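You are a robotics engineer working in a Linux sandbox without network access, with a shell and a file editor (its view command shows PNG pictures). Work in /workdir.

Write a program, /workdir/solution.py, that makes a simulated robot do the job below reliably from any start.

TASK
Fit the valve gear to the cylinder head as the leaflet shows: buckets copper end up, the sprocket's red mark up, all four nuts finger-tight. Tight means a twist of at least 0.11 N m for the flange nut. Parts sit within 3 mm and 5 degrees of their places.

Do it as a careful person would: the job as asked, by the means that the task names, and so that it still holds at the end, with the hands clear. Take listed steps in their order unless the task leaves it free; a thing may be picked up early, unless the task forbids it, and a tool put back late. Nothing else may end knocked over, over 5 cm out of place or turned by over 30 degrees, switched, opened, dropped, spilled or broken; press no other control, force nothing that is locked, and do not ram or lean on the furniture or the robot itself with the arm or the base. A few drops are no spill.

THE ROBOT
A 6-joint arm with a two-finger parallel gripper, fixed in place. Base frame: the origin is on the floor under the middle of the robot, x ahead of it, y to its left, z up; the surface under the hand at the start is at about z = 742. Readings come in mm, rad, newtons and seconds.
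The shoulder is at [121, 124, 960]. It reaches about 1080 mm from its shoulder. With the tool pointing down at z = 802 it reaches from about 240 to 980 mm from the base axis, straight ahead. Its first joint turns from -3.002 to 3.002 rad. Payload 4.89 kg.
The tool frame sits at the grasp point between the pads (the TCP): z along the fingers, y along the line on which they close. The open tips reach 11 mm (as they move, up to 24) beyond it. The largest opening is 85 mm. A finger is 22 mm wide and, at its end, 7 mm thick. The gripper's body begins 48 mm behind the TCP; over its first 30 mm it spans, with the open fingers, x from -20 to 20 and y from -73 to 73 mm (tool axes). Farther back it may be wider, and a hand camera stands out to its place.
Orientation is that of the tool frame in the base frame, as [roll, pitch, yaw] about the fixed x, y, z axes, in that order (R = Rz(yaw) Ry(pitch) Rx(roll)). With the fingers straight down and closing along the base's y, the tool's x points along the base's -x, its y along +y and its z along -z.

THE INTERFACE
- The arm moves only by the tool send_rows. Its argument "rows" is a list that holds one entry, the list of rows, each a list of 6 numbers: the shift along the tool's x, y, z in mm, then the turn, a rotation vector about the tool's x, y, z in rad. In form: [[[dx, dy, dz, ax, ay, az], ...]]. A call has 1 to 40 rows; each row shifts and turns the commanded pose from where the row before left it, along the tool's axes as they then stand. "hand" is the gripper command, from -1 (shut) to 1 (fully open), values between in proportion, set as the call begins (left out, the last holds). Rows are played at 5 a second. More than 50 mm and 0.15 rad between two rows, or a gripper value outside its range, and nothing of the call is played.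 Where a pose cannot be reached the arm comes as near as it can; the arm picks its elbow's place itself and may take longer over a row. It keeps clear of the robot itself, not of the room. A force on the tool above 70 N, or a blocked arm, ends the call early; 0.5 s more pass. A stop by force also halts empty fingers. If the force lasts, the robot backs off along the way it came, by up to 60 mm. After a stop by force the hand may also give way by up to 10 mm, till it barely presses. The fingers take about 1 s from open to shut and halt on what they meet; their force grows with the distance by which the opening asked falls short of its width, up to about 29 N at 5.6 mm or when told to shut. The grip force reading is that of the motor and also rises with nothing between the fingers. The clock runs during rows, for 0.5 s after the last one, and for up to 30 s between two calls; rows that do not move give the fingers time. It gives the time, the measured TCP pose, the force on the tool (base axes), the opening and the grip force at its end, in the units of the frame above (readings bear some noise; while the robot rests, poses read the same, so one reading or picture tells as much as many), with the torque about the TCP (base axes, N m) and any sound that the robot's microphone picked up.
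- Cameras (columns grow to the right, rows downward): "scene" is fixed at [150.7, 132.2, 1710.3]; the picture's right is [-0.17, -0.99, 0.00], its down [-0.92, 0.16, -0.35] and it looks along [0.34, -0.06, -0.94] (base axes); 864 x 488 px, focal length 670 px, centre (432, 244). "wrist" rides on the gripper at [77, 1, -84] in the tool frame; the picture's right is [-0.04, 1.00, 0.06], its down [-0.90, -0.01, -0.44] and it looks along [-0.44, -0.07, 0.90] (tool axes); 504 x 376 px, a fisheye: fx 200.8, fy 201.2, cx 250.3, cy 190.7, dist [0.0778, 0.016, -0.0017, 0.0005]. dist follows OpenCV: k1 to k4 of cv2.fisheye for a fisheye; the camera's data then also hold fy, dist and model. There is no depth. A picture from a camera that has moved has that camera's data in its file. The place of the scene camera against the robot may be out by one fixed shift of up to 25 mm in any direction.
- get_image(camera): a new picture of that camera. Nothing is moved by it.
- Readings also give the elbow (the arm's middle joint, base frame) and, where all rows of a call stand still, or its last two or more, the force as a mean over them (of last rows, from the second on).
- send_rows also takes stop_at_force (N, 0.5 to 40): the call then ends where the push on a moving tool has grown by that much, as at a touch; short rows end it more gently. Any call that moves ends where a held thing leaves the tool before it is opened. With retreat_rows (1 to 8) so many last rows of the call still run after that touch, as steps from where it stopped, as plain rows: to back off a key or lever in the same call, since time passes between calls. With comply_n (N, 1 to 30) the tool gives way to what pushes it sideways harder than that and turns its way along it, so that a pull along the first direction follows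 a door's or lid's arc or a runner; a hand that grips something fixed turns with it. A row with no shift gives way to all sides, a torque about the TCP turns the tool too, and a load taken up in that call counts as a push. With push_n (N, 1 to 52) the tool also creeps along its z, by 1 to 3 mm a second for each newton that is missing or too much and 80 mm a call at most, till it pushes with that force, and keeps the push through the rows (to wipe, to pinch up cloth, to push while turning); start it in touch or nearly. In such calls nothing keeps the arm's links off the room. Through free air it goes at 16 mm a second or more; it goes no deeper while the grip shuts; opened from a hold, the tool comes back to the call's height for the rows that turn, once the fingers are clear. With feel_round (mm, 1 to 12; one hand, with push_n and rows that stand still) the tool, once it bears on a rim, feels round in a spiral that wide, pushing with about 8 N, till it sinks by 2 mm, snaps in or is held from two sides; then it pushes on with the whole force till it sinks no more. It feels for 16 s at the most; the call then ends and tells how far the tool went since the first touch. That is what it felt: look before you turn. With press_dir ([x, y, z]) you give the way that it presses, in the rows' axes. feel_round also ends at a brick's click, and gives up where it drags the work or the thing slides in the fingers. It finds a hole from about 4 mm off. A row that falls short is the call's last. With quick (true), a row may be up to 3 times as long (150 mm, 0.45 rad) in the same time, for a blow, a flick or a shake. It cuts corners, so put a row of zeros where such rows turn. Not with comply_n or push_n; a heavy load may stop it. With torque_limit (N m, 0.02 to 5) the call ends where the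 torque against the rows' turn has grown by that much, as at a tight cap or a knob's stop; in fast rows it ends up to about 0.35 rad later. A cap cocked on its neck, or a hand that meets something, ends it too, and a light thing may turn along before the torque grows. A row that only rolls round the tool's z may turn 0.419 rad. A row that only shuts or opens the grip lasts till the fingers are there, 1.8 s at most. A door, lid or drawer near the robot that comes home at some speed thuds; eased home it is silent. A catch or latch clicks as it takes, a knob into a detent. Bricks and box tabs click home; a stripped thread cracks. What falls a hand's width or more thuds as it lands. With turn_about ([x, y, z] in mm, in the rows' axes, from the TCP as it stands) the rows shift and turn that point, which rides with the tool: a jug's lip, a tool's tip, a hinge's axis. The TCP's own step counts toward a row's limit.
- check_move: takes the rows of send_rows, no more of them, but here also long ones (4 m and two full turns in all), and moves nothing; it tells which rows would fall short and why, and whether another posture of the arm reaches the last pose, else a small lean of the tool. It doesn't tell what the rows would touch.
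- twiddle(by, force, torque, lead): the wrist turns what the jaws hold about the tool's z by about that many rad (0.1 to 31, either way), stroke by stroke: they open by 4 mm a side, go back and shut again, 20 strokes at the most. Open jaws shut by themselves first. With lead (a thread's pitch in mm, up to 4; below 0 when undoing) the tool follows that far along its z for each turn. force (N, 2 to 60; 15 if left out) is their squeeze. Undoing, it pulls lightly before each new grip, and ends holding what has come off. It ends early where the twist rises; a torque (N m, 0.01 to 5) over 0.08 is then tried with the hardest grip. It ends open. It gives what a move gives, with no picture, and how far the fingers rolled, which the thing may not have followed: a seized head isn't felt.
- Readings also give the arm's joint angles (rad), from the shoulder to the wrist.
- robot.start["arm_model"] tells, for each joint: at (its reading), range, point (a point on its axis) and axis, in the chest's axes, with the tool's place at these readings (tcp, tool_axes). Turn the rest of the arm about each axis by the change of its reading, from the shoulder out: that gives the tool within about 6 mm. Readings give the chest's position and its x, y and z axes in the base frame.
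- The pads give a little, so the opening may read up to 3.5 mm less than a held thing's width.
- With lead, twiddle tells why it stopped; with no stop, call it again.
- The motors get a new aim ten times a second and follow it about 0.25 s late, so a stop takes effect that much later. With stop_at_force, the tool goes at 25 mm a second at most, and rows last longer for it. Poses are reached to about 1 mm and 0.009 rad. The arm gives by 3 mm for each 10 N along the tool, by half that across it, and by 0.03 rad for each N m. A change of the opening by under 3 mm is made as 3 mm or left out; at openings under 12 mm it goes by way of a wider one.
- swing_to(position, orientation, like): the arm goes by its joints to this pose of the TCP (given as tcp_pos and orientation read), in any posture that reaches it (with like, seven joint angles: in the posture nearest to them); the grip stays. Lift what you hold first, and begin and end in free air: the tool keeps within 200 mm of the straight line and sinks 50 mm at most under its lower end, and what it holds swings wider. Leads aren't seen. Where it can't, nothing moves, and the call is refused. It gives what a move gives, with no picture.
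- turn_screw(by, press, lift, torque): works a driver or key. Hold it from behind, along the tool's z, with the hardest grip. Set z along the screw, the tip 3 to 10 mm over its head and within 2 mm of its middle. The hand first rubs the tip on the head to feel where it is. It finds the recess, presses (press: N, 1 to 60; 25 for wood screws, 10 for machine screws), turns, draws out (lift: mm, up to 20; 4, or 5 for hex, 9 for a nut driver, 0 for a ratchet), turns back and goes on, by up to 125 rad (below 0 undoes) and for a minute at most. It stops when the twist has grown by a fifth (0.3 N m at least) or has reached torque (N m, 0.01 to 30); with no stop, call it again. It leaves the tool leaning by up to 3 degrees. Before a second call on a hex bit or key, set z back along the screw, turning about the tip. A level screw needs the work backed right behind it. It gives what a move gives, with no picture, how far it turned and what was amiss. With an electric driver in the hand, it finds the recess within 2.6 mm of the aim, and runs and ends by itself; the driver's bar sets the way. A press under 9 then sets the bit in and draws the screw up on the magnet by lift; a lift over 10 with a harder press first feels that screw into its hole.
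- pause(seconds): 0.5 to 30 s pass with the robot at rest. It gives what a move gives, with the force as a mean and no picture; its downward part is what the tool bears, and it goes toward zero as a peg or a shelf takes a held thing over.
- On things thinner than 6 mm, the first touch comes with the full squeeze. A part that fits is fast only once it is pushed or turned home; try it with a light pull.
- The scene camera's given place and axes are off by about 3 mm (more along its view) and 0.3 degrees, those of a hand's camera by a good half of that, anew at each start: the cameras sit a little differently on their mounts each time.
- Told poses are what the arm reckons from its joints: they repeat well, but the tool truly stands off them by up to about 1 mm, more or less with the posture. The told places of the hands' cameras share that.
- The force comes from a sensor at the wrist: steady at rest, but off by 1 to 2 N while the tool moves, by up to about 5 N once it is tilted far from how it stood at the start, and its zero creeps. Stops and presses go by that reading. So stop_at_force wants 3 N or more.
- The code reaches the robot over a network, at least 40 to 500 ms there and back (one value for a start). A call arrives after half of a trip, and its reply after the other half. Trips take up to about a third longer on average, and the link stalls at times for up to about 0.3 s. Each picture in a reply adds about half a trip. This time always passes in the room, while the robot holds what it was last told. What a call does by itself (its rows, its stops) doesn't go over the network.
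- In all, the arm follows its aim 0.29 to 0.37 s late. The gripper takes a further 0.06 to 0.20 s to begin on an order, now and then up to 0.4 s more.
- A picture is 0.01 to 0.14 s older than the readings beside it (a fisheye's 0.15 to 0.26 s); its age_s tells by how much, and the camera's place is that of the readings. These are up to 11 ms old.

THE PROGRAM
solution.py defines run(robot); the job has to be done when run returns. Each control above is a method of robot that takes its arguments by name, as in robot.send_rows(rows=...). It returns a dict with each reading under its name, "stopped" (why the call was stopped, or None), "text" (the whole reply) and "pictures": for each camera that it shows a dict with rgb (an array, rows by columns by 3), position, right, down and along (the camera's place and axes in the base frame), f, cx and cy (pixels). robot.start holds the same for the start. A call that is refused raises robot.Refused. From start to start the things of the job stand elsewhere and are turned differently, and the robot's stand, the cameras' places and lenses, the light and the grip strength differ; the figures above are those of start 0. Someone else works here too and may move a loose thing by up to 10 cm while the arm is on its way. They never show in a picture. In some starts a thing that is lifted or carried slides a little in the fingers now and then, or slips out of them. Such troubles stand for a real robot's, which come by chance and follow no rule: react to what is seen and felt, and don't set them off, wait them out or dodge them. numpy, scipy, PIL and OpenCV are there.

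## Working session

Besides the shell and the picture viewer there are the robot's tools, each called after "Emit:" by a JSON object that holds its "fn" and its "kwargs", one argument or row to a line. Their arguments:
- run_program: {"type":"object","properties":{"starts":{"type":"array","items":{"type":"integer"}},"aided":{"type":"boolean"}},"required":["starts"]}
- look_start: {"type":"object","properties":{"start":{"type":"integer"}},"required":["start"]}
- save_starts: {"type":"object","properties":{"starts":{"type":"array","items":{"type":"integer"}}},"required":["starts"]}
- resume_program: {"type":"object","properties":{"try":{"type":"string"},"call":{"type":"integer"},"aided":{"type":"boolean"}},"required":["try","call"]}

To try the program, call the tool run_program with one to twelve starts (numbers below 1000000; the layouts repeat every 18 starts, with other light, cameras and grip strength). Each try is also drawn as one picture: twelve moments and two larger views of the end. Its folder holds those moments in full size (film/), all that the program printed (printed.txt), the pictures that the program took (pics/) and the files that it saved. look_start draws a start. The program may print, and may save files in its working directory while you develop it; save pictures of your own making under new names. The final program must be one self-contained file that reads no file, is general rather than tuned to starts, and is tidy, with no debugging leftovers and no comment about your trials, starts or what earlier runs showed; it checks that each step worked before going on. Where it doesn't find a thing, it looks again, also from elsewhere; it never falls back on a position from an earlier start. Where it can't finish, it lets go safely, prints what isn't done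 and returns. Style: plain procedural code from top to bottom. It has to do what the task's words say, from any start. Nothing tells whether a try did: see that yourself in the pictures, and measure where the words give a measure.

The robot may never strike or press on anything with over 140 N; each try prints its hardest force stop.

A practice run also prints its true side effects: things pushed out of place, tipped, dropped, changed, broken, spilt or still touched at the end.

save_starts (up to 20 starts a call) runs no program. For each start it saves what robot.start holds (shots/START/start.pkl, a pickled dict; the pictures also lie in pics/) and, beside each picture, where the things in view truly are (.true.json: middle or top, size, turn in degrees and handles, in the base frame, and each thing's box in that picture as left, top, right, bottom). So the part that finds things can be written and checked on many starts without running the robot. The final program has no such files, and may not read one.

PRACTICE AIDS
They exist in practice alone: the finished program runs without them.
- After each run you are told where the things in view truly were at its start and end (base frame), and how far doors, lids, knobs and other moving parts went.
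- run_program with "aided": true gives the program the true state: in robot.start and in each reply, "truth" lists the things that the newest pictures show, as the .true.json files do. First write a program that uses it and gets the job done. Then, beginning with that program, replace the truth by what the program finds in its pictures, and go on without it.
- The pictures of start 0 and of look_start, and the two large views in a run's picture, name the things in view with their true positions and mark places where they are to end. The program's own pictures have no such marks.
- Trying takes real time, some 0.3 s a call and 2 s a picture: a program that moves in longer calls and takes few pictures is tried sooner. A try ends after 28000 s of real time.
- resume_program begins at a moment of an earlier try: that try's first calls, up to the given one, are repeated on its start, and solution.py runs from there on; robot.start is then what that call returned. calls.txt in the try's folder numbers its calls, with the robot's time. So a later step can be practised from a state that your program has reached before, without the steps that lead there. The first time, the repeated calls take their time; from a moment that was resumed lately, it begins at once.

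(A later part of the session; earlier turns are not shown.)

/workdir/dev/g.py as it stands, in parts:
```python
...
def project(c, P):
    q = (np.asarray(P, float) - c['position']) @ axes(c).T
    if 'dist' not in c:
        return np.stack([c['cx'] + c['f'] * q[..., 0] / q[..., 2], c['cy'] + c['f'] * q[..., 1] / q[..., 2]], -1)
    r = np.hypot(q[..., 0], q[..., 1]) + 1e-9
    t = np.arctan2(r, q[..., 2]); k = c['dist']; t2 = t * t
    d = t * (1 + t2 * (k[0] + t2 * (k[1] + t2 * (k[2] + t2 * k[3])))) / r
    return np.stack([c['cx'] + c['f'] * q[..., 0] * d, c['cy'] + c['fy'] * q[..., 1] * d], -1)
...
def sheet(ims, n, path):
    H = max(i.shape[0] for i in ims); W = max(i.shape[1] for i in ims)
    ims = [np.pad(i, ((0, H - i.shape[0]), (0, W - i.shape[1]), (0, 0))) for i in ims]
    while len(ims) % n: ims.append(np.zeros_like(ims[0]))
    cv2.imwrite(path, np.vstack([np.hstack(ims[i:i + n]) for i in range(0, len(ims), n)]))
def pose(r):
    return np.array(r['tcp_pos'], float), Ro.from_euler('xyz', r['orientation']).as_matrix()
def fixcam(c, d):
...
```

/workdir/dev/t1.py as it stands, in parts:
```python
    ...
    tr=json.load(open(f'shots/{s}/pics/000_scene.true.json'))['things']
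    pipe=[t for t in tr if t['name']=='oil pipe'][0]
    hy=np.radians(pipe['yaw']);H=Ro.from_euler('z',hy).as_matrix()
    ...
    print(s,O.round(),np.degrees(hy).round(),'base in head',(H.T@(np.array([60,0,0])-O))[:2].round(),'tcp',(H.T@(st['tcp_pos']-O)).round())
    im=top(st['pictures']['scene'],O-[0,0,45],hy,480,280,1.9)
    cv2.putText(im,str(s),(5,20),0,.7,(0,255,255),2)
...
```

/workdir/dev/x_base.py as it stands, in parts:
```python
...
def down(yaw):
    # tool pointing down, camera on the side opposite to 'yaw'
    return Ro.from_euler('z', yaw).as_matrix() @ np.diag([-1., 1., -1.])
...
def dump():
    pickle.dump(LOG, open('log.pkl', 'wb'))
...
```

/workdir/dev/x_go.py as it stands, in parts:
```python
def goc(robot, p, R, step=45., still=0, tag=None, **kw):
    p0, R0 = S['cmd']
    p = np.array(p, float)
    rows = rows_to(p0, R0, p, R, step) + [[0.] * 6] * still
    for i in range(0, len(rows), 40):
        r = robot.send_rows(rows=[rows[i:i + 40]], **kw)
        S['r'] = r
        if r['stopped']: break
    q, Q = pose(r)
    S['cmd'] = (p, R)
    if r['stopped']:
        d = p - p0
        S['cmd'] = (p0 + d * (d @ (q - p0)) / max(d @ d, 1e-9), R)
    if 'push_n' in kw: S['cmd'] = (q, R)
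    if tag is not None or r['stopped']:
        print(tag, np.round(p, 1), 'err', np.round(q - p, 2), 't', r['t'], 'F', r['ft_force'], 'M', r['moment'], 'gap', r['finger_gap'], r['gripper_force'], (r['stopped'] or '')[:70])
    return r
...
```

View /workdir/v/a.png

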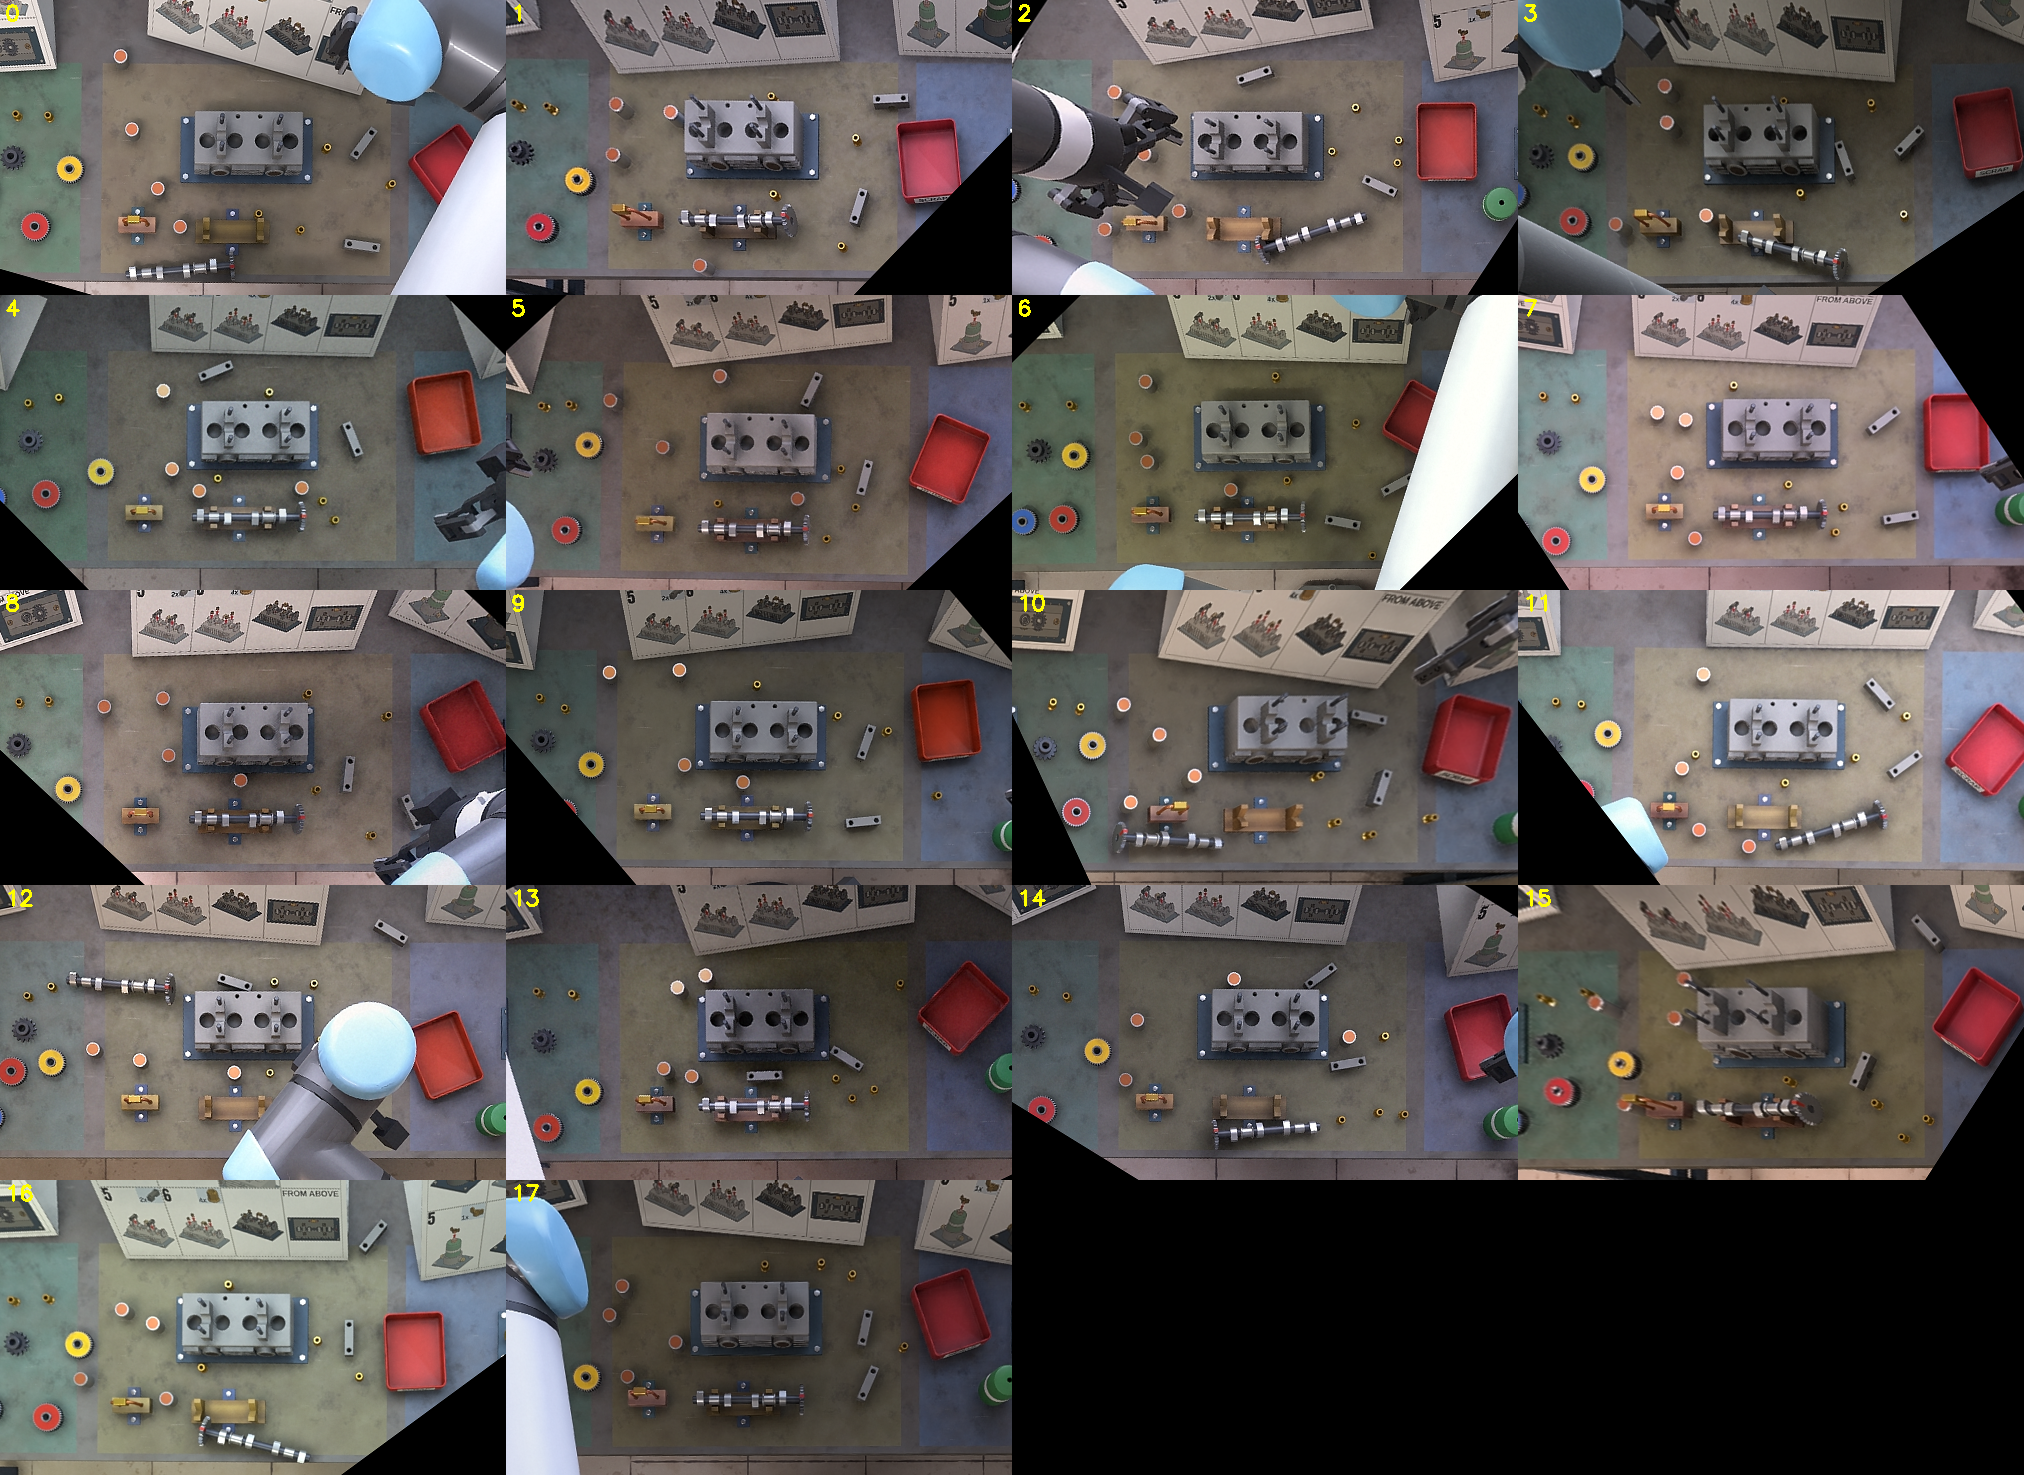

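```bash
mkdir -p /workdir/src && cd /workdir && cat > src/a_shapes.py <<'E'
"""Fits the valve gear to the cylinder head: buckets, oil pipe, camshaft, caps, nuts.

Lengths are in mm and poses are 4 x 4 matrices. Once the head is found, all poses are in the
bench frame: its origin is the middle of the head's top face, x runs along the camshaft's
seat and y points away from the robot.
"""
import cv2
import numpy as np
from numpy.linalg import inv, norm
from scipy.spatial.transform import Rotation

PI = np.pi
SAME = np.eye(4)
TABLE = -52.0


# ---------------------------------------------------------------- poses

def shift(x=0.0, y=0.0, z=0.0):
    pose = np.eye(4)
    pose[:3, 3] = x, y, z
    return pose


def turn(x=0.0, y=0.0, z=0.0):
    pose = np.eye(4)
    pose[:3, :3] = cv2.Rodrigues(np.array([x, y, z], float))[0]
    return pose


def nudge(step):
    return shift(*step[:3]) @ turn(*step[3:6])


def turn_of(pose):
    return Rotation.from_matrix(pose[:3, :3]).as_rotvec()


def carried(pose, points):
    return np.asarray(points) @ pose[:3, :3].T + pose[:3, 3]


def unit(vectors):
    return vectors / (norm(vectors, axis=-1, keepdims=True) + 1e-9)


# ---------------------------------------------------------------- shapes
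# A shape has convex solids, each a list of planes, and edge samples, each made of a point,
# a tangent and the normals of the two faces that meet there.

ALONG_X = turn(*[2 * PI / 3 / 3 ** 0.5] * 3)


def circle(radius, x=0.0, y=0.0, corners=24):
    angles = np.arange(corners) * 2 * PI / corners
    return np.c_[x + radius * np.cos(angles), y + radius * np.sin(angles)]


def oblong(x0, x1, y0, y1):
    return np.array([[x0, y0], [x1, y0], [x1, y1], [x0, y1]], float)


def mark(outline, z, facing=1):
    """The border of a hole or of a coloured patch on a face that looks up or down."""
    sides = np.roll(outline, -1, 0) - outline
    ends = np.r_[0, np.cumsum(norm(sides, axis=1))]
    count = max(12, int(ends[-1] / 2))
    way = (np.arange(count) + 0.5) * ends[-1] / count
    side = np.searchsorted(ends, way) - 1
    edges = np.zeros((count, 4, 3))
    edges[:, 1, :2] = unit(sides)[side]
    edges[:, 0, :2] = outline[side] + edges[:, 1, :2] * (way - ends[side])[:, None]
    edges[:, 0, 2] = z
    edges[:, 2, 2] = facing
    return {"edges": edges, "solids": []}


def prism(outline, low, high):
    """A convex, counter-clockwise outline drawn out along z."""
    up = np.array([0.0, 0.0, 1.0])
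    corners = np.c_[outline, np.zeros(len(outline))]
    normals = np.cross(unit(np.roll(corners, -1, 0) - corners), up)
    rims = np.vstack([mark(outline, low, -1)["edges"], mark(outline, high)["edges"]])
    rims[:, 3] = np.cross(rims[:, 1], up)
    heights = np.linspace(low, high, int((high - low) / 2) + 2)[1:-1]
    posts = [[corner + z * up, up, normals[i - 1], normals[i]]
             for i, corner in enumerate(corners) for z in heights]
    planes = np.vstack([np.c_[normals, (normals * corners).sum(1)], [0, 0, 1, high], [0, 0, -1, -low]])
    return {"edges": np.vstack([rims, np.reshape(posts, (-1, 4, 3))]), "solids": [planes]}


def block(x0, x1, y0, y1, z0, z1):
    return prism(oblong(x0, x1, y0, y1), z0, z1)


def joined(shapes):
    return {"edges": np.vstack([shape["edges"] for shape in shapes]),
            "solids": [solid for shape in shapes for solid in shape["solids"]]}


def posed(pose, shape):
    edges = shape["edges"] @ pose[:3, :3].T
    edges[:, 0] += pose[:3, 3]
    solids = []
    for planes in shape["solids"]:
        normals = planes[:, :3] @ pose[:3, :3].T
        solids.append(np.c_[normals, planes[:, 3] + normals @ pose[:3, 3]])
    return {"edges": edges, "solids": solids}


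BORES = (-75.0, -25.0, 25.0, 75.0)
STUDS = [(x, y) for x in (-50.0, 50.0) for y in (-24.0, 24.0)]


def head_shape():
    shapes = [block(-97, 97, -41, 53, -46, 0), block(-123, 123, -60, 60, TABLE, -46)]
    shapes += [mark(circle(14, x), 0) for x in BORES]
    shapes += [mark(circle(3.9, x, 44), 0) for x in (-20, 20)]
    for x, y in STUDS:
        shapes.append(block(x - 8, x + 8, *sorted(np.sign(y) * np.array([9.3, 33])), 0, 22))
        shapes.append(prism(circle(4, x, y, 16), 22, 50.5))
        shapes.append(prism(circle(5.2, np.sign(x) * 115, np.sign(y) * 52.5, 12), -46, -42.5))
    return joined(shapes)


def bucket_shape():
    return joined([prism(circle(13, corners=32), -13.5, 13.5), mark(circle(11), 13.5)])


def pipe_shape():
    shapes = [block(-10.5, 10.5, -6, 6, 15, 29)]
    for side in (-1, 1):
        shapes.append(prism(circle(3, 20 * side, corners=12), -29, 14))
    shapes.append(posed(ALONG_X, prism(circle(3, 0, 22, 12), -14, 14)))
    return joined(shapes)


def camshaft_shape():
    shapes = [prism(circle(7), -90, 113), prism(circle(26), 105, 112), block(-2.8, 2.8, 9, 27, 104.5, 112.5)]
    for x in (-50, 50):
        shapes += [prism(circle(9), x - 9, x + 9), prism(circle(11.5), x - 11, x - 9),
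                   prism(circle(11.5), x + 9, x + 11)]
    for x in BORES:
        shapes.append(prism(circle(11.5), x - 6, x + 6))
    return posed(ALONG_X, joined(shapes))


def cap_shape():
    shapes = [block(-8, 8, -33, 33, -9, 9)]
    shapes += [mark(circle(4.5, 0, y), 9 * side, side) for y in (-24, 24) for side in (-1, 1)]
    return joined(shapes)


def nut_shape():
    return joined([prism(circle(8.5), -7, -4.5), prism(circle(7.5, corners=6), -4.5, 7),
                   mark(circle(4), 7), mark(circle(4), -7, -1)])


SHAPES = {"head": head_shape(), "bucket": bucket_shape(), "pipe": pipe_shape(),
          "camshaft": camshaft_shape(), "cap": cap_shape(), "nut": nut_shape()}


def finger_reach(gap):
    return np.interp(gap, [30, 43, 66, 85], [24, 22, 17, 11])


def hand_boxes(gap):
    """Boxes (x0, x1, y0, y1, z0, z1) round the fingers and the gripper's body, in the tool frame."""
    tip, half = finger_reach(gap), gap / 2
    boxes = [(-38, 38, -64, 64, -150, -75), (-20, 20, -half - 20, half + 20, -75, -48)]
    for thick, width, z0, z1 in ((7, 11, tip - 6, tip), (14, 11, tip - 40, tip - 6),
                                 (32, 18, tip - 62, tip - 40), (min(46, 74 - half), 20, -75, tip - 62)):
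        boxes += [(-width, width, half, half + thick, z0, z1), (-width, width, -half - thick, -half, z0, z1)]
    return np.array(boxes)


E
cat > src/b_vision.py <<'E'
# ---------------------------------------------------------------- pictures

def make_view(picture, tool=None, gap=85.0):
    """A picture with its camera's pose and a mask of where it shows the room."""
    view = {key: picture[key] for key in ("f", "cx", "cy")}
    view.update(fy=picture.get("fy", picture["f"]), dist=picture.get("dist"), eye=SAME)
    rgb = np.asarray(picture["rgb"], np.float32)
    view["rgb"] = cv2.GaussianBlur(rgb, (0, 0), 0.6) * np.float32(100 / max(np.median(rgb), 10))
    eye = shift(*picture["position"])
    eye[:3, :3] = Rotation.from_matrix(np.array([picture[k] for k in ("right", "down", "along")]).T).as_matrix()
    clear = np.zeros(rgb.shape[:2], np.uint8)
    clear[3:-3, 3:-3] = 1
    if tool is not None:
        clear *= cv2.circle(np.zeros_like(clear), (int(view["cx"]), int(view["cy"])), rgb.shape[1] // 2 - 6, 1, -1)
        view["mount"] = inv(tool) @ eye
        for box in hand_boxes(gap):
            spots = np.stack(np.meshgrid(*[np.linspace(*span, 5) for span in box.reshape(3, 2)]), -1)
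            pixels = project(view, carried(inv(view["mount"]), spots.reshape(-1, 3)))
            cv2.fillConvexPoly(clear, cv2.convexHull(np.round(pixels).astype(np.int32)), 0)
    view.update(eye=eye, tool=tool, clear=clear, field=edge_field(view["rgb"]))
    return view


def project(view, points):
    q = (points - view["eye"][:3, 3]) @ view["eye"][:3, :3]
    if view["dist"] is None:
        scale = 1 / np.maximum(q[..., 2], 1)
    else:
        off = np.hypot(q[..., 0], q[..., 1]) + 1e-9
        angle = np.arctan2(off, q[..., 2])
        scale = angle * np.polyval([*view["dist"][::-1], 1], angle ** 2) / off
    return np.stack([view["cx"] + view["f"] * q[..., 0] * scale, view["cy"] + view["fy"] * q[..., 1] * scale], -1)


def sample(image, pixels, how=cv2.INTER_LINEAR):
    """The image's values at a list or a table of pixels; zero outside it."""
    if pixels.size == 0:
        return np.zeros(pixels.shape[:-1] + image.shape[2:], image.dtype)
    if pixels.ndim == 2:
        return sample(image, pixels[None], how)[0]
    return cv2.remap(image, pixels.astype(np.float32), None, how)


def edge_field(rgb, blur=0.7):
    """Edge directions as vectors at twice their angle, of length near 1 on clear edges."""
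    logs = np.log(np.maximum(rgb, 0) + 25)
    gx, gy = cv2.Scharr(logs, -1, 1, 0) / 32, cv2.Scharr(logs, -1, 0, 1) / 32
    mean = np.full((1, 3), 1 / 3)
    xx, yy, xy = [cv2.GaussianBlur(cv2.transform(p, mean), (0, 0), blur) for p in (gx * gx, gy * gy, gx * gy)]
    return np.dstack([xx - yy, 2 * xy]) / (xx + yy + 0.03 ** 2)[..., None]


def doubled(directions):
    x, y = np.moveaxis(unit(directions), -1, 0)
    return np.stack([x * x - y * y, 2 * x * y], -1)


def hidden(points, eye, solids):
    """Which points have one of the solids between them and the eye."""
    if not solids or not len(points):
        return np.zeros(len(points), bool)
    planes = np.vstack(solids)
    firsts = np.cumsum([0] + [len(solid) for solid in solids[:-1]])
    room = planes[:, 3] - 0.15 - points @ planes[:, :3].T
    rate = (eye - points) @ planes[:, :3].T + 1e-9
    enter = np.maximum.reduceat(np.where(rate < 0, room / rate, 0), firsts, 1)
    leave = np.minimum.reduceat(np.where(rate > 0, room / rate, 1), firsts, 1)
    return (np.maximum(enter, 0) < np.minimum(leave, 1)).any(1)


def edges_facing(kind, pose, eye):
    """Points and tangents, in the thing's own frame, of the edges that show from the eye."""
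    edges = SHAPES[kind]["edges"]
    eye = carried(inv(pose), eye)
    front = np.einsum("nk,nfk->nf", eye - edges[:, 0], edges[:, 2:]) > 0
    sharp = (edges[:, 2] * edges[:, 3]).sum(1) < 0.7
    end_on = abs((unit(eye - edges[:, 0]) * edges[:, 1]).sum(1)) > 0.95
    edges = edges[front.any(1) & (sharp | ~front.all(1)) & ~end_on]
    return edges[~hidden(edges[:, 0], eye, SHAPES[kind]["solids"]), :2]


def edges_seen(view, kind, pose, screens):
    edges = edges_facing(kind, pose, view["eye"][:3, 3])
    points = carried(pose, edges[:, 0])
    clear = sample(view["clear"], project(view, points), cv2.INTER_NEAREST) > 0
    return edges[clear & ~hidden(points, view["eye"][:3, 3], screens)]


def edge_pixels(view, pose, edges):
    """Where edges lie in a picture, and the directions across them."""
    pixels = project(view, carried(pose, edges[:, 0]))
    along = project(view, carried(pose, edges[:, 0] + 0.2 * edges[:, 1])) - pixels
    return pixels, unit(along[:, ::-1] * [1, -1])


def agreement(view, pose, edges):
    pixels, across = edge_pixels(view, pose, edges)
    return (sample(view["field"], pixels) * doubled(across)).sum(1)


def match(views, kind, pose, screens=()):
    """How well the pictures bear out a thing's edges: near 0 by chance, 1 at best."""
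    votes = np.concatenate([agreement(view, pose, edges_seen(view, kind, pose, screens)) for view in views])
    return votes.sum() / (len(votes) + 5)


def trace(view, pose, edges, reach):
    """Pairs edge points with the strongest step in the picture within reach pixels."""
    pixels, across = edge_pixels(view, pose, edges)
    offsets = np.arange(-reach - 1, reach + 1.01, 0.25)
    values = sample(view["rgb"], pixels[:, None] + offsets[:, None] * across[:, None], cv2.INTER_CUBIC)
    steps, offsets = norm(values[:, 4:] - values[:, :-4], axis=2), offsets[3:-3]
    before, here, after = steps[:, :-2], steps[:, 1:-1], steps[:, 2:]
    peaks = np.sqrt(here) * ((here >= before) & (here >= after) & (here > 5)) / (1 + (offsets / reach) ** 2)
    found = peaks.max(1) > 0
    at = np.arange(len(edges)), peaks.argmax(1)
    fine = 0.125 * (before[at] - after[at]) / np.minimum(before[at] - 2 * here[at] + after[at], -1e-6)
    pixels = pixels + (offsets[at[1]] + fine)[:, None] * across
    return edges[found, 0], pixels[found], across[found]


def misfit(view, pose, traced):
    points, pixels, across = traced
    return ((project(view, carried(pose, points)) - pixels) * across).sum(1)


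def adjust(arrange, kind, spread, screens=(), reaches=(4, 3, 2, 1.5, 1.5)):
    """The numbers for which arrange(numbers), a list of (view, pose), fits the pictures best.

    spread tells how far from zero each number is likely to be; where it is zero, the number stays.
    """
    basis = np.diag(np.array(spread, float))[np.nonzero(spread)]
    values = np.zeros(len(basis))
    for stage, reach in enumerate(reaches):
        pairs = arrange(values @ basis)
        if stage % 3 == 0:
            edges = [edges_seen(view, kind, pose, screens) for view, pose in pairs]
        traces = [trace(view, pose, seen, reach) for (view, pose), seen in zip(pairs, edges)]
        errors = np.array([np.concatenate([misfit(*pair, traced) for pair, traced in zip(arrange(v @ basis), traces)])
                           for v in [values, *(values + 0.001 * np.eye(len(basis)))]])
        slopes = (errors[1:] - errors[0]) / 0.001
        step = np.zeros(len(basis))
        for _ in range(8):
            weighted = slopes / (1 + ((errors[0] + step @ slopes) / (reach / 4)) ** 2)
            step = -np.linalg.solve(weighted @ slopes.T + np.eye(len(basis)), weighted @ errors[0] + values)
        values += step
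    return values @ basis


def stirred(pose, step):
    """The pose shifted along, and turned in place about, the axes of the frame that it is given in."""
    return shift(*pose[:3, 3]) @ nudge(step) @ shift(*-pose[:3, 3]) @ pose


def fit(views, kind, pose, spread, screens=(), reaches=(4, 3, 2, 1.5, 1.5)):
    step = adjust(lambda v: [(view, stirred(pose, v)) for view in views], kind, spread, screens, reaches)
    return stirred(pose, step)


def level_grid(area, cell, z):
    x, y = np.meshgrid(np.arange(area[0], area[1], cell), np.arange(area[2], area[3], cell))
    return np.dstack([x, y, np.full_like(x, z, float)])


def from_above(views, area, cell, z, work=np.copy):
    """A map of the level z; each cell comes from the picture that looks most squarely down on it."""
    grid = level_grid(area, cell, z)
    chart, best = None, np.full(grid.shape[:2], np.inf)
    for view in views:
        pixels = project(view, grid)
        layer = work(cv2.remap(view["rgb"], pixels.astype(np.float32), None, cv2.INTER_LINEAR,
                               borderMode=cv2.BORDER_REPLICATE))
        chart = np.zeros_like(layer) if chart is None else chart
        slant = np.hypot(grid[..., 0] - view["eye"][0, 3], grid[..., 1] - view["eye"][1, 3])
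        better = (slant < best) & (sample(view["clear"], pixels, cv2.INTER_NEAREST) > 0)
        chart[better], best[better] = layer[better], slant[better]
    return chart


def sweep(views, kind, rest, area, count, span=2 * PI, cell=1.5):
    """The likeliest poses of a thing that lies like rest, anywhere in the area, at any heading."""
    edges = edges_facing(kind, rest, rest[:3, 3] + [0.1, 0.1, 400])
    edges = edges[np.random.default_rng(0).permutation(len(edges))[:240]]
    heights = carried(rest, edges[:, 0])[:, 2]
    layer = np.unique(np.round((heights.max() - heights) / 6), return_inverse=True)[1]
    radius = norm(edges[:, 0], axis=1).max()
    margin = int(radius / cell) + 2
    wide = np.array(area) + margin * cell * np.array([-1, 1, -1, 1])
    fields = np.array([from_above(views, wide, cell, heights[layer == i].mean(), edge_field)
                       for i in range(layer.max() + 1)])
    rows, columns = fields.shape[1:3]
    busy = cv2.dilate(norm(fields[-1], axis=2), np.ones((int(30 / cell),) * 2)) > 0.6
    row, column = np.nonzero(busy[margin:-margin, margin:-margin])
    fields = fields.view(np.complex64).ravel()
    found = []
    for heading in np.linspace(0, span, int(span * radius / (2.5 * cell)) + 1, endpoint=False):
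        points, tangents = np.moveaxis(edges @ (turn(z=heading) @ rest)[:2, :3].T, 1, 0)
        offsets = np.round(points / cell).astype(int) @ [1, columns] + layer * rows * columns
        wanted = (doubled(tangents) @ [-1, 1j]).astype(np.complex64)
        cells = (row + margin) * columns + column + margin
        scores = np.zeros(len(cells), np.float32)
        for first in range(0, len(edges), 24):
            batch = slice(first, first + 24)
            scores += (fields[offsets[batch, None] + cells] * wanted[batch, None]).real.sum(0)
            keep = np.argsort(-scores)[:max(len(cells) // 8, 25 * count)]
            cells, scores = cells[keep], scores[keep]
        found.append(np.c_[scores, wide[0] + cells % columns * cell, wide[2] + cells // columns * cell,
                           np.full(len(cells), heading)])
    found, poses = np.vstack(found), []
    while len(found) and len(poses) < count:
        _, x, y, heading = found[found[:, 0].argmax()]
        poses.append(shift(x, y) @ turn(z=heading) @ rest)
        turned = (np.cos(found[:, 3] - heading) < 0) & (span > 4)
        found = found[(np.hypot(found[:, 1] - x, found[:, 2] - y) > 10) | turned]
    return poses


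E
cat > dev/lib.py <<'E'
import glob, pickle, json, time, os, sys
os.environ['OMP_NUM_THREADS']='1';os.environ['OPENBLAS_NUM_THREADS']='1'
for _f in sorted(glob.glob('/workdir/src/*.py')): exec(compile(open(_f).read(), _f, 'exec'))
from g import sheet
np.set_printoptions(precision=2, suppress=True, linewidth=170)
def tool_of(r):
    T=shift(*r['tcp_pos']);T[:3,:3]=Rotation.from_euler('xyz',r['orientation']).as_matrix();return T
def vw(r,B=SAME,fix=SAME):
    p=r.get('pose',r); v=make_view(r['pictures']['wrist'],tool_of(p),p['finger_gap'])
    v['eye']=inv(B)@v['eye']@fix; v['tool']=inv(B)@v['tool']; return v
def yaw_of(T): return np.degrees(np.arctan2(T[1,0],T[0,0]))
def true_head(tr):
    pipe=[t for t in tr if t['name']=='oil pipe'][0]
    return shift(*pipe['centre'])@turn(z=np.radians(pipe['yaw']))@shift(205.4,146,19)
def overlay(v,kind,pose,size=400,screens=(),dots=True,pad=8,mask=False):
    px=project(v,carried(pose,SHAPES[kind]['edges'][:,0])); c=(px.min(0)+px.max(0))/2; h=(px.max(0)-px.min(0)).max()/2+pad
    s=size/2/h; M=np.array([[s,0,size/2-s*c[0]],[0,s,size/2-s*c[1]]])
    rgb=v['rgb'].copy()
    if mask: rgb[v['clear']==0]+=[0,0,70]
    im=cv2.warpAffine(np.clip(rgb[:,:,::-1]*1.1,0,255).astype(np.uint8),M,(size,size),flags=cv2.INTER_CUBIC)
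    if dots:
        for q in project(v,carried(pose,edges_seen(v,kind,pose,screens)[:,0])): cv2.circle(im,tuple(np.round(M@[*q,1]).astype(int)),1,(0,255,0),-1)
    return im
E
cat > dev/t3.py <<'E'
from lib import *
for s in range(18):
    st=pickle.load(open(f'shots/{s}/start.pkl','rb'))
    H=true_head(json.load(open(f'shots/{s}/pics/000_scene.true.json'))['things'])
    t=time.time()
    v=make_view(st['pictures']['scene'])
    P=sweep([v],'head',shift(z=794),(100,800,-750,750),4,cell=2.5)
    t1=time.time()-t
    P=[fit([v],'head',p,[5,5,15,0,0,.05]) for p in P]
    print(s,round(t1,1),[(round(match([v],'head',p),2),(inv(H)@p)[:3,3].round().tolist(),round(yaw_of(inv(H)@p))) for p in P])
E
python3 dev/t3.py 2>&1 | sed 's/np.float[0-9]*//g'
```

```text
0 2.1 [((0.66), [-13.0, -7.0, 8.0], 0), ((0.34), [-13.0, 5.0, 9.0], 180), ((0.54), [-14.0, -8.0, 12.0], 180), ((0.19), [-14.0, -35.0, 9.0], 179)]
1 1.7 [((0.62), [-9.0, 0.0, 7.0], 0), ((0.32), [-9.0, 12.0, 6.0], 178), ((0.54), [-8.0, -0.0, 8.0], 180), ((0.09), [321.0, -81.0, 7.0], -86)]
2 1.7 [((0.65), [-12.0, -1.0, 13.0], 0), ((0.54), [-12.0, -1.0, 12.0], 180), ((0.35), [-12.0, 12.0, 11.0], 180), ((0.39), [3.0, -6.0, 34.0], 0)]
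3 1.8 [((0.62), [-3.0, -8.0, 5.0], 1), ((0.33), [-4.0, 1.0, 2.0], -179), ((0.54), [-3.0, -8.0, 5.0], -179), ((0.36), [-4.0, -13.0, 1.0], 4)]
4 1.3 [((0.7), [-1.0, 11.0, 3.0], 0), ((0.56), [-1.0, 11.0, 3.0], 180), ((0.4), [-1.0, 24.0, 2.0], -180), ((0.25), [-1.0, -17.0, 3.0], -180)]
5 1.6 [((0.61), [13.0, -13.0, 6.0], -1), ((0.49), [13.0, -13.0, 5.0], 179), ((0.34), [13.0, -1.0, 5.0], 179), ((0.24), [14.0, -2.0, 8.0], 0)]
6 1.1 [((0.65), [-9.0, 8.0, 8.0], 0), ((0.38), [-10.0, 20.0, 6.0], -179), ((0.51), [-9.0, 8.0, 7.0], -180), ((0.3), [-40.0, 26.0, -14.0], -179)]
7 1.4 [((0.68), [2.0, 14.0, 4.0], 0), ((0.56), [2.0, 14.0, 4.0], -180), ((0.36), [2.0, 26.0, 2.0], -180), ((0.22), [-1.0, -16.0, 13.0], -180)]
8 1.1 [((0.62), [-10.0, -5.0, 7.0], 0), ((0.48), [-10.0, -6.0, 7.0], -180), ((0.37), [-10.0, 7.0, 7.0], 180), ((0.25), [-11.0, 6.0, 10.0], 0)]
9 1.4 [((0.7), [3.0, 2.0, 1.0], 0), ((0.42), [3.0, 6.0, 3.0], -178), ((0.52), [3.0, -0.0, 6.0], -180), ((0.41), [4.0, 15.0, -2.0], 180)]
10 1.6 [((0.57), [14.0, -4.0, 7.0], 0), ((0.48), [13.0, -5.0, 8.0], -180), ((0.22), [-203.0, -336.0, 1.0], 0), ((0.27), [15.0, 9.0, 5.0], -179)]
11 0.8 [((0.67), [14.0, 2.0, 9.0], -1), ((0.55), [14.0, 3.0, 9.0], 179), ((0.36), [14.0, 15.0, 8.0], 179), ((0.44), [12.0, -4.0, 15.0], 3)]
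12 1.5 [((0.68), [-8.0, 11.0, -0.0], 0), ((0.5), [-8.0, 11.0, -0.0], 180), ((0.35), [-8.0, 24.0, -2.0], 180), ((0.29), [-7.0, 1.0, 6.0], 6)]
13 1.7 [((0.64), [9.0, 9.0, 3.0], 0), ((0.55), [9.0, 9.0, 3.0], -180), ((0.34), [9.0, 22.0, 2.0], -180), ((0.27), [7.0, 21.0, -4.0], 4)]
14 1.1 [((0.69), [-4.0, 12.0, 1.0], 0), ((0.4), [-4.0, 25.0, -1.0], 180), ((0.55), [-4.0, 12.0, 1.0], 180), ((0.22), [-4.0, -15.0, 1.0], -179)]
15 1.9 [((0.45), [18.0, -5.0, 4.0], -180), ((0.54), [18.0, -5.0, 4.0], 0), ((0.27), [13.0, 10.0, -1.0], 178), ((0.24), [102.0, 219.0, -8.0], -175)]
16 1.5 [((0.66), [-20.0, -6.0, 6.0], 0), ((0.54), [-20.0, -6.0, 7.0], 180), ((0.37), [-20.0, 7.0, 6.0], 180), ((0.22), [-20.0, -33.0, 5.0], -180)]
17 1.4 [((0.65), [-5.0, 7.0, 11.0], 0), ((0.56), [-5.0, 8.0, 9.0], -180), ((0.34), [-5.0, 19.0, 11.0], -180), ((0.19), [-5.0, -19.0, 9.0], -180)]
```

```bash
cd /workdir && cat > dev/t4.py <<'E'
from lib import *
out={}
ims=[]
for d in sorted(glob.glob('runs/009*')):
    s=int(d.split('start')[1]); L=pickle.load(open(d+'/log.pkl','rb'))
    H=true_head(L[0][1]['truth'])
    V=[vw(r) for t,r in L if t in('over','head')]
    t=time.time()
    x,y=H[:2,3]
    P=sweep(V[:1],'head',shift(z=H[2,3]+8),(x-60,x+60,y-60,y+60),4,cell=2)
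    P=[fit(V[:1],'head',p,[5,5,15,0,0,.05],reaches=(6,5,4,3,2)) for p in P]
    sc=[match(V[:1],'head',p) for p in P]; h=P[int(np.argmax(sc))]
    arr=lambda v:[(dict(w,eye=w['eye']@nudge(v[6:])),stirred(h,v)) for w in V]
    st=adjust(arr,'head',[5,5,10,0,0,.05,4,4,4,.01,.01,.01],reaches=(7,6,5,4,3,3,2,1.5,1.5))
    pr=arr(st); h=pr[0][1]; V=[p[0] for p in pr]
    e=np.array([(inv(h)@fit([v],'head',h,[2,2,2,0,0,0],reaches=(2,1.5,1.5)))[:3,3] for v in V])
    S=[vw(r,SAME,nudge(st[6:])) for t_,r in L if t_=='survey']
    e2=np.array([(inv(h)@fit([v],'head',h,[2,2,2,0,0,0],reaches=(2,1.5,1.5)))[:3,3] for v in S])
    print(s,round(time.time()-t,1),np.round(sc,2),(inv(H)@h)[:3,3],round(yaw_of(inv(H)@h),2),st[6:9],st[9:]*1000,'m',np.array([match([v],'head',h) for v in V]),'dev',abs(e).max(0),abs(e2).max(0))
    out[s]=(h,nudge(st[6:]))
    if s==3: sheet([overlay(v,'head',h,640,mask=True) for v in (V[1],V[3],S[5],S[1])],2,'v/a.png')
pickle.dump(out,open('dev/cal9.pkl','wb'))
E
python3 dev/t4.py
```

```text
10 0.7 [0.68 0.54 0.37 0.19] [-1.08 -0.1  -1.01] 0.32 [-0.41 -0.05  2.51] [-3.14  2.74  1.91] m [0.67 0.77 0.68 0.62 0.71 0.66] dev [0.31 0.19 0.41] [2.19 2.52 2.95]
11 0.7 [0.68 0.54 0.35 0.43] [-1.01 -2.68 -0.79] -0.36 [-1.1   0.81 -4.64] [-1.95  2.27 -1.07] m [0.68 0.73 0.65 0.6  0.65 0.58] dev [0.21 0.14 0.73] [2.67 2.11 3.47]
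12 0.7 [0.7  0.54 0.37 0.24] [-0.72 -1.86 -0.32] -0.15 [-0.5  -1.16  2.19] [-5.29  5.43  2.59] m [0.7  0.75 0.65 0.58 0.73 0.67] dev [0.22 0.08 0.28] [2.02 1.78 2.83]
13 0.7 [0.66 0.53 0.38 0.22] [-0.88  0.1  -0.18] 0.41 [ 0.5   0.69 -1.91] [-6.88  5.6  -2.93] m [0.65 0.73 0.66 0.56 0.69 0.67] dev [0.2  0.16 0.85] [2.05 1.38 1.84]
14 0.7 [0.67 0.52 0.37 0.28] [-0.7  -1.3  -0.32] 0.0 [0.22 0.72 0.26] [-4.52  1.85  1.74] m [0.67 0.73 0.64 0.59 0.68 0.65] dev [0.26 0.15 0.49] [2.67 2.13 2.19]
16 0.7 [0.63 0.52 0.33 0.25] [-0.73 -3.28 -0.51] -0.57 [-0.55  0.24  3.41] [ 0.1   1.06 -1.88] m [0.63 0.72 0.59 0.55 0.63 0.56] dev [0.22 0.16 0.5 ] [2.23 1.44 3.82]
2 0.7 [0.66 0.53 0.36 0.25] [-0.65 -0.23 -1.6 ] -0.22 [-0.29  1.26  0.14] [-1.91  2.96  6.76] m [0.66 0.72 0.66 0.6  0.65 0.59] dev [0.43 0.27 0.88] [2.95 1.29 2.9 ]
3 0.7 [0.64 0.5  0.37 0.23] [-1.94  0.17 -0.52] 0.37 [-0.43 -0.38  0.71] [-6.08  1.75 -0.62] m [0.61 0.76 0.68 0.59 0.7  0.68] dev [0.16 0.17 0.52] [1.5  1.42 1.56]
5 0.7 [0.63 0.48 0.37 0.26] [ 0.63 -2.51 -0.52] -0.69 [ 2.3   0.75 -1.24] [-5.71 -0.82  5.49] m [0.62 0.7  0.63 0.55 0.61 0.57] dev [0.14 0.42 1.35] [4.41 1.66 4.16]
6 0.7 [0.67 0.51 0.38 0.21] [-1.57 -0.28 -1.18] 0.13 [-0.28 -1.15  0.91] [-6.31 -1.11  3.46] m [0.66 0.73 0.64 0.56 0.67 0.62] dev [0.39 0.39 1.09] [3.35 2.53 2.72]
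8 0.8 [0.61 0.49 0.36 0.22] [-0.56 -1.28 -0.33] -0.03 [ 0.02 -0.44  2.04] [-6.09  5.66 -1.56] m [0.6  0.71 0.63 0.56 0.64 0.59] dev [0.22 0.47 2.98] [2.64 3.14 3.79]
9 0.7 [0.69 0.53 0.39 0.28] [-0.45 -2.28  1.16] -0.32 [ 0.55  1.27 -0.57] [-2.11  3.87 -0.58] m [0.69 0.73 0.69 0.62 0.66 0.57] dev [0.17 0.11 0.55] [2.04 1.66 1.96]
```

View /workdir/v/a.png

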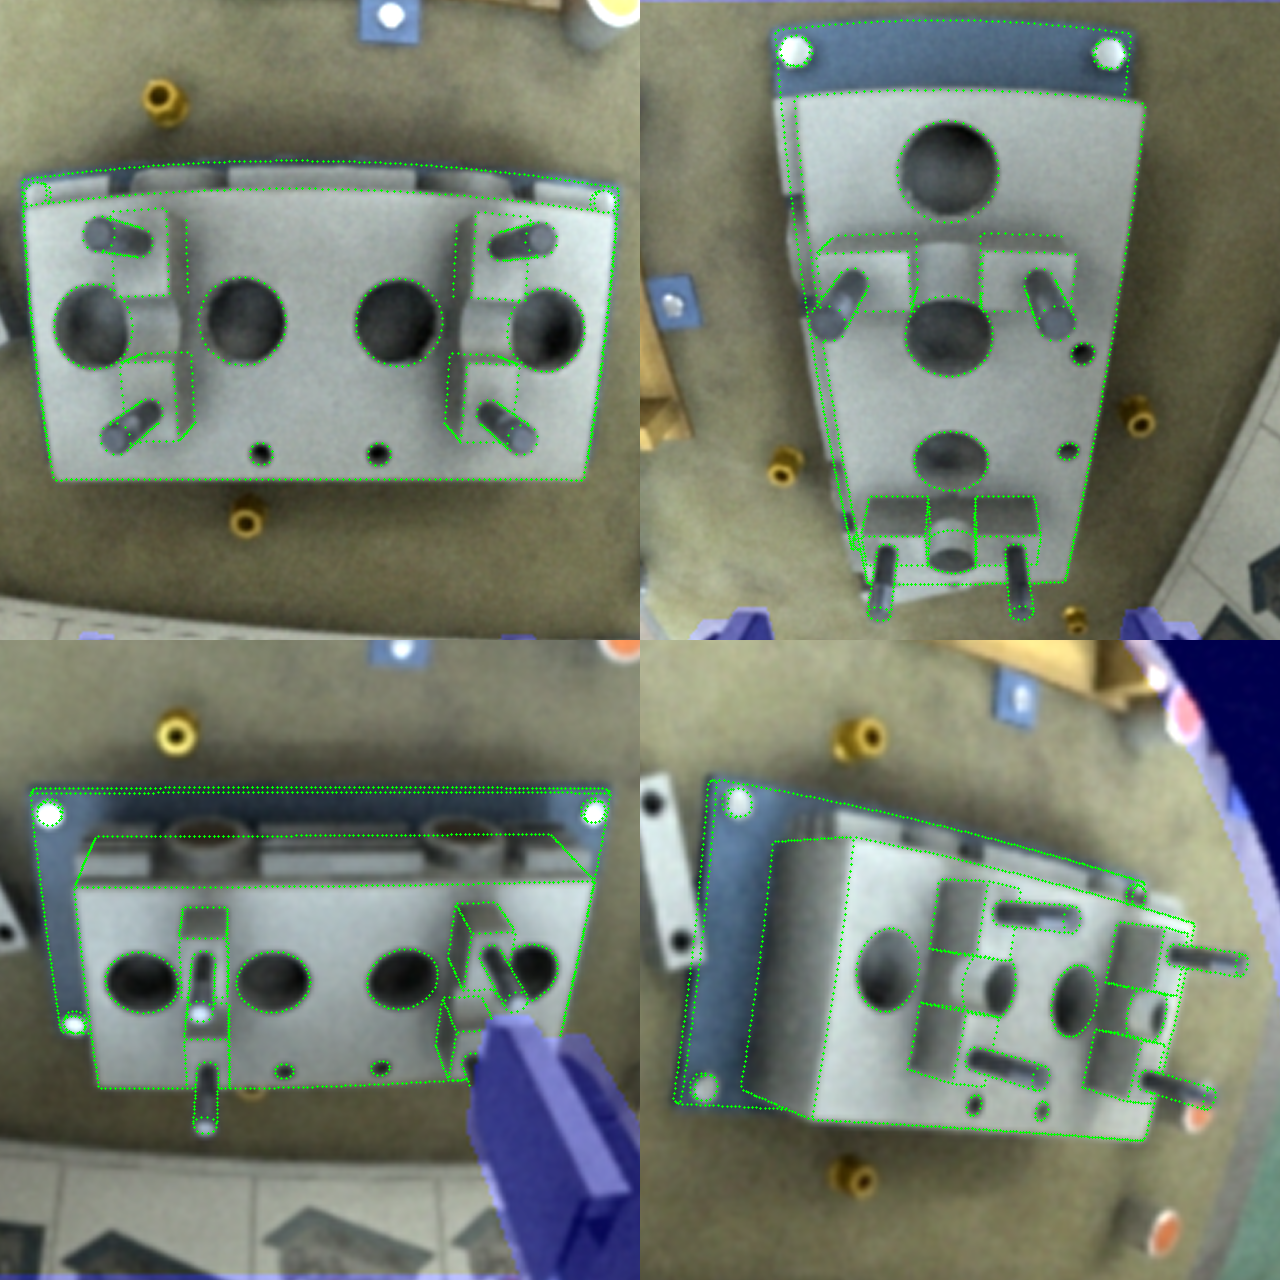

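```bash
cd /workdir && cat >> dev/lib.py <<'E'
from scipy.spatial import cKDTree
def dimfit(kind,fn,G,inst,reaches=(3,2,2,1.5,1.5,1.5),prior=1.):
    """inst: list of dict(arr=f(v)->pairs, spread, screens); returns dims, values"""
    keys=list(G); g=np.array([G[k] for k in keys],float)+1.3e-3
    vals=[np.zeros(len(i['spread'])) for i in inst]
    for reach in reaches:
        SHAPES[kind]=fn(**dict(zip(keys,g))); P0=SHAPES[kind]['edges'][:,0]; tree=cKDTree(P0)
        D=[(fn(**dict(zip(keys,g+1e-5*e)))['edges'][:,0]-P0)/1e-5 for e in np.eye(len(g))]
        A=np.eye(len(g))*prior;b=np.zeros(len(g));back=[];allr=[]
        for i,v in zip(inst,vals):
            pairs=i['arr'](v); tr=[trace(w,p,edges_seen(w,kind,p,i.get('screens',())),reach) for w,p in pairs]
            f=lambda pairs,tr:np.concatenate([misfit(*p,t) for p,t in zip(pairs,tr)])
            r=f(pairs,tr); sp=np.array(i['spread'],float)+1e-9
            J=np.array([(f(i['arr'](v+1e-3*e),tr)-r)/1e-3 for e in np.diag(sp)])
            ix=[tree.query(t[0])[1] if len(t[0]) else np.zeros(0,int) for t in tr]
            K=np.array([(f(pairs,[(t[0]+1e-2*d[j],t[1],t[2]) for t,j in zip(tr,ix)])-r)/1e-2 for d in D])
            w=1/(1+(r/(reach/2.5))**2); allr.append(r)
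            Hi=inv((J*w)@J.T+np.eye(len(sp))); C=(K*w)@J.T; bj=(J*w)@r+v/sp
            A+=(K*w)@K.T-C@Hi@C.T; b+=(K*w)@r-C@Hi@bj; back.append((Hi,C,bj))
        dg=-np.linalg.solve(A,b); g+=dg
        for v,i,(Hi,C,bj) in zip(vals,inst,back): v-=(Hi@(bj+C.T@dg))*i['spread']
        print(reach,np.median(abs(np.concatenate(allr))).round(3),end=' | ')
    G=dict(zip(keys,g.round(2).tolist())); print(G); SHAPES[kind]=fn(**G)
    return G,vals
def screen(shape): return dict(shape,edges=shape['edges'][:0])
def above(shape,z): return dict(shape,edges=shape['edges'][shape['edges'][:,0,2]>z])
E
cat > dev/t5.py <<'E'
from lib import *
def fn(X,y0,y1,PX,PY,pz,br,hr,hx,hy,b1,b2,pw,ur,pl,ph,sr,sx,sy,sz,R,bx,by,bz):
    shapes = [above(block(-X, X, y0, y1, -46, 0),-1), above(block(-PX, PX, -PY, PY, TABLE, pz),pz-.1), screen(block(-97,97,-53,-41,-40,-8))]
    shapes += [mark(circle(br, x), 0) for x in (-b1,b1,-b2,b2)]
    shapes += [mark(circle(hr, x, hy), 0) for x in (-hx, hx)]
    for x, y in STUDS:
        a,b=np.sign([x,y])
        shapes.append(above(block(a*sx - pw, a*sx + pw, *sorted(b * np.array([ur, pl])), 0, ph),ph-.1))
        shapes.append(screen(block(a*sx - pw, a*sx + pw,-10,10,0,15)))
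        shapes.append(above(prism(circle(sr, a*sx, b*sy, 16), 22, sz),23))
        shapes.append(above(prism(circle(R, a * bx, b * by, 12), -46, bz),bz-.1))
    return joined(shapes)
G=dict(X=97,y0=-41,y1=53,PX=123,PY=60,pz=-46,br=14,hr=3.9,hx=20,hy=44,b1=25,b2=75,pw=8,ur=9.3,pl=33,ph=22,sr=4,sx=50,sy=24,sz=50.5,R=5.2,bx=115,by=52.5,bz=-42.5)
cal=pickle.load(open('dev/cal9.pkl','rb'));inst=[]
for s,(h,fix) in cal.items():
    L=pickle.load(open(f'runs/009_start{s}/log.pkl','rb'))
    V=[vw(r,SAME,fix) for t,r in L if t in('over','head','survey')]
    inst.append(dict(arr=lambda v,V=V,h=h:[(dict(w,eye=w['eye']@nudge(v[6:])),stirred(h,v)) for w in V],spread=[5,5,10,.005,.005,.05,4,4,4,.01,.01,.01]))
G,vals=dimfit('head',fn,G,inst)
out={}
for (s,(h,fix)),v,i in zip(cal.items(),vals,inst):
    f=fix@nudge(v[6:]); pr=i['arr'](v)
    e=np.array([(inv(p)@fit([w],'head',p,[2,2,2,0,0,0],reaches=(2,1.5,1.5)))[:3,3] for w,p in pr])
    print(s,v[:3],v[3:6]*1000,f[:3,3],turn_of(f)*1000,abs(e[:6]).max(0),abs(e[6:]).max(0)); out[s]=(pr[0][1],f)
pickle.dump(out,open('dev/cal9b.pkl','wb'))
E
time python3 dev/t5.py
```

```text
3 0.398 | 2 0.314 | 2 0.308 | 1.5 0.306 | 1.5 0.304 | 1.5 0.304 | {'X': 97.26, 'y0': -40.81, 'y1': 53.5, 'PX': 123.89, 'PY': 61.7, 'pz': -46.61, 'br': 13.93, 'hr': 3.6, 'hx': 20.05, 'hy': 44.43, 'b1': 24.96, 'b2': 75.22, 'pw': 7.88, 'ur': 9.25, 'pl': 32.87, 'ph': 22.37, 'sr': 3.78, 'sx': 49.97, 'sy': 23.98, 'sz': 51.69, 'R': 5.34, 'bx': 114.91, 'by': 52.46, 'bz': -41.48}
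10 [-0.14  0.04 -0.78] [ 1.54  3.27 -1.91] [0.   0.22 2.86] [-0.53  0.19  2.78] [0.38 0.23 0.35] [0.62 0.9  1.05]
11 [-0.17  0.02 -0.56] [ 3.94  2.39 -1.34] [-0.55  0.92 -4.64] [-1.6  -0.99 -1.03] [0.19 0.13 0.94] [0.89 0.58 1.38]
12 [-0.09  0.05 -0.29] [-0.27  2.37 -0.71] [ 0.03 -0.75  2.  ] [-3.96  2.51  1.74] [0.42 0.11 0.72] [0.76 0.72 0.81]
13 [-0.08 -0.03 -0.71] [-2.67  0.09 -1.72] [ 0.79  1.2  -1.79] [-3.7   3.93 -1.88] [0.22 0.34 0.46] [0.75 0.8  0.52]
14 [-0.11  0.03 -0.95] [-0.48  1.63 -0.91] [0.23 0.8  0.58] [-3.06  1.49  2.98] [0.23 0.19 0.36] [1.15 0.96 1.09]
16 [-0.17  0.06 -0.64] [1.66 3.88 3.4 ] [-0.2   0.05  3.84] [ 0.11  0.13 -5.9 ] [0.29 0.25 0.53] [1.   1.25 1.71]
2 [-0.05  0.14 -0.27] [-0.51  2.17  4.06] [-0.08  1.36 -0.11] [-2.21  3.12  2.27] [0.42 0.24 0.94] [0.8  0.97 1.17]
3 [-0.05  0.08 -0.66] [ 0.36  1.2  -1.18] [-0.19 -0.07  0.69] [-4.37  0.18  0.35] [0.24 0.2  0.26] [0.52 0.42 0.51]
5 [-0.21  0.08 -0.52] [-1.01  0.19  3.33] [ 2.26  0.82 -1.24] [-5.61  0.37  2.04] [0.32 0.46 1.21] [2.69 1.91 3.2 ]
6 [-0.05 -0.2  -0.63] [-4.25  1.12  3.6 ] [-0.23 -1.06  0.92] [-5.94 -0.15 -0.27] [0.5  0.39 1.03] [1.45 1.72 1.55]
8 [-0.15  0.06 -0.77] [-0.82 -0.4  -2.33] [ 0.59 -0.08  2.22] [-3.48  2.04 -0.16] [0.33 0.17 1.37] [1.84 1.71 2.01]
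9 [-0.08  0.05 -0.62] [-0.8  -0.43 -2.08] [ 0.73  1.54 -0.51] [-0.25  2.26  0.8 ] [0.18 0.31 0.67] [0.61 0.32 0.87]
real	0m11.720s
user	0m10.845s
sys	0m0.668s
```

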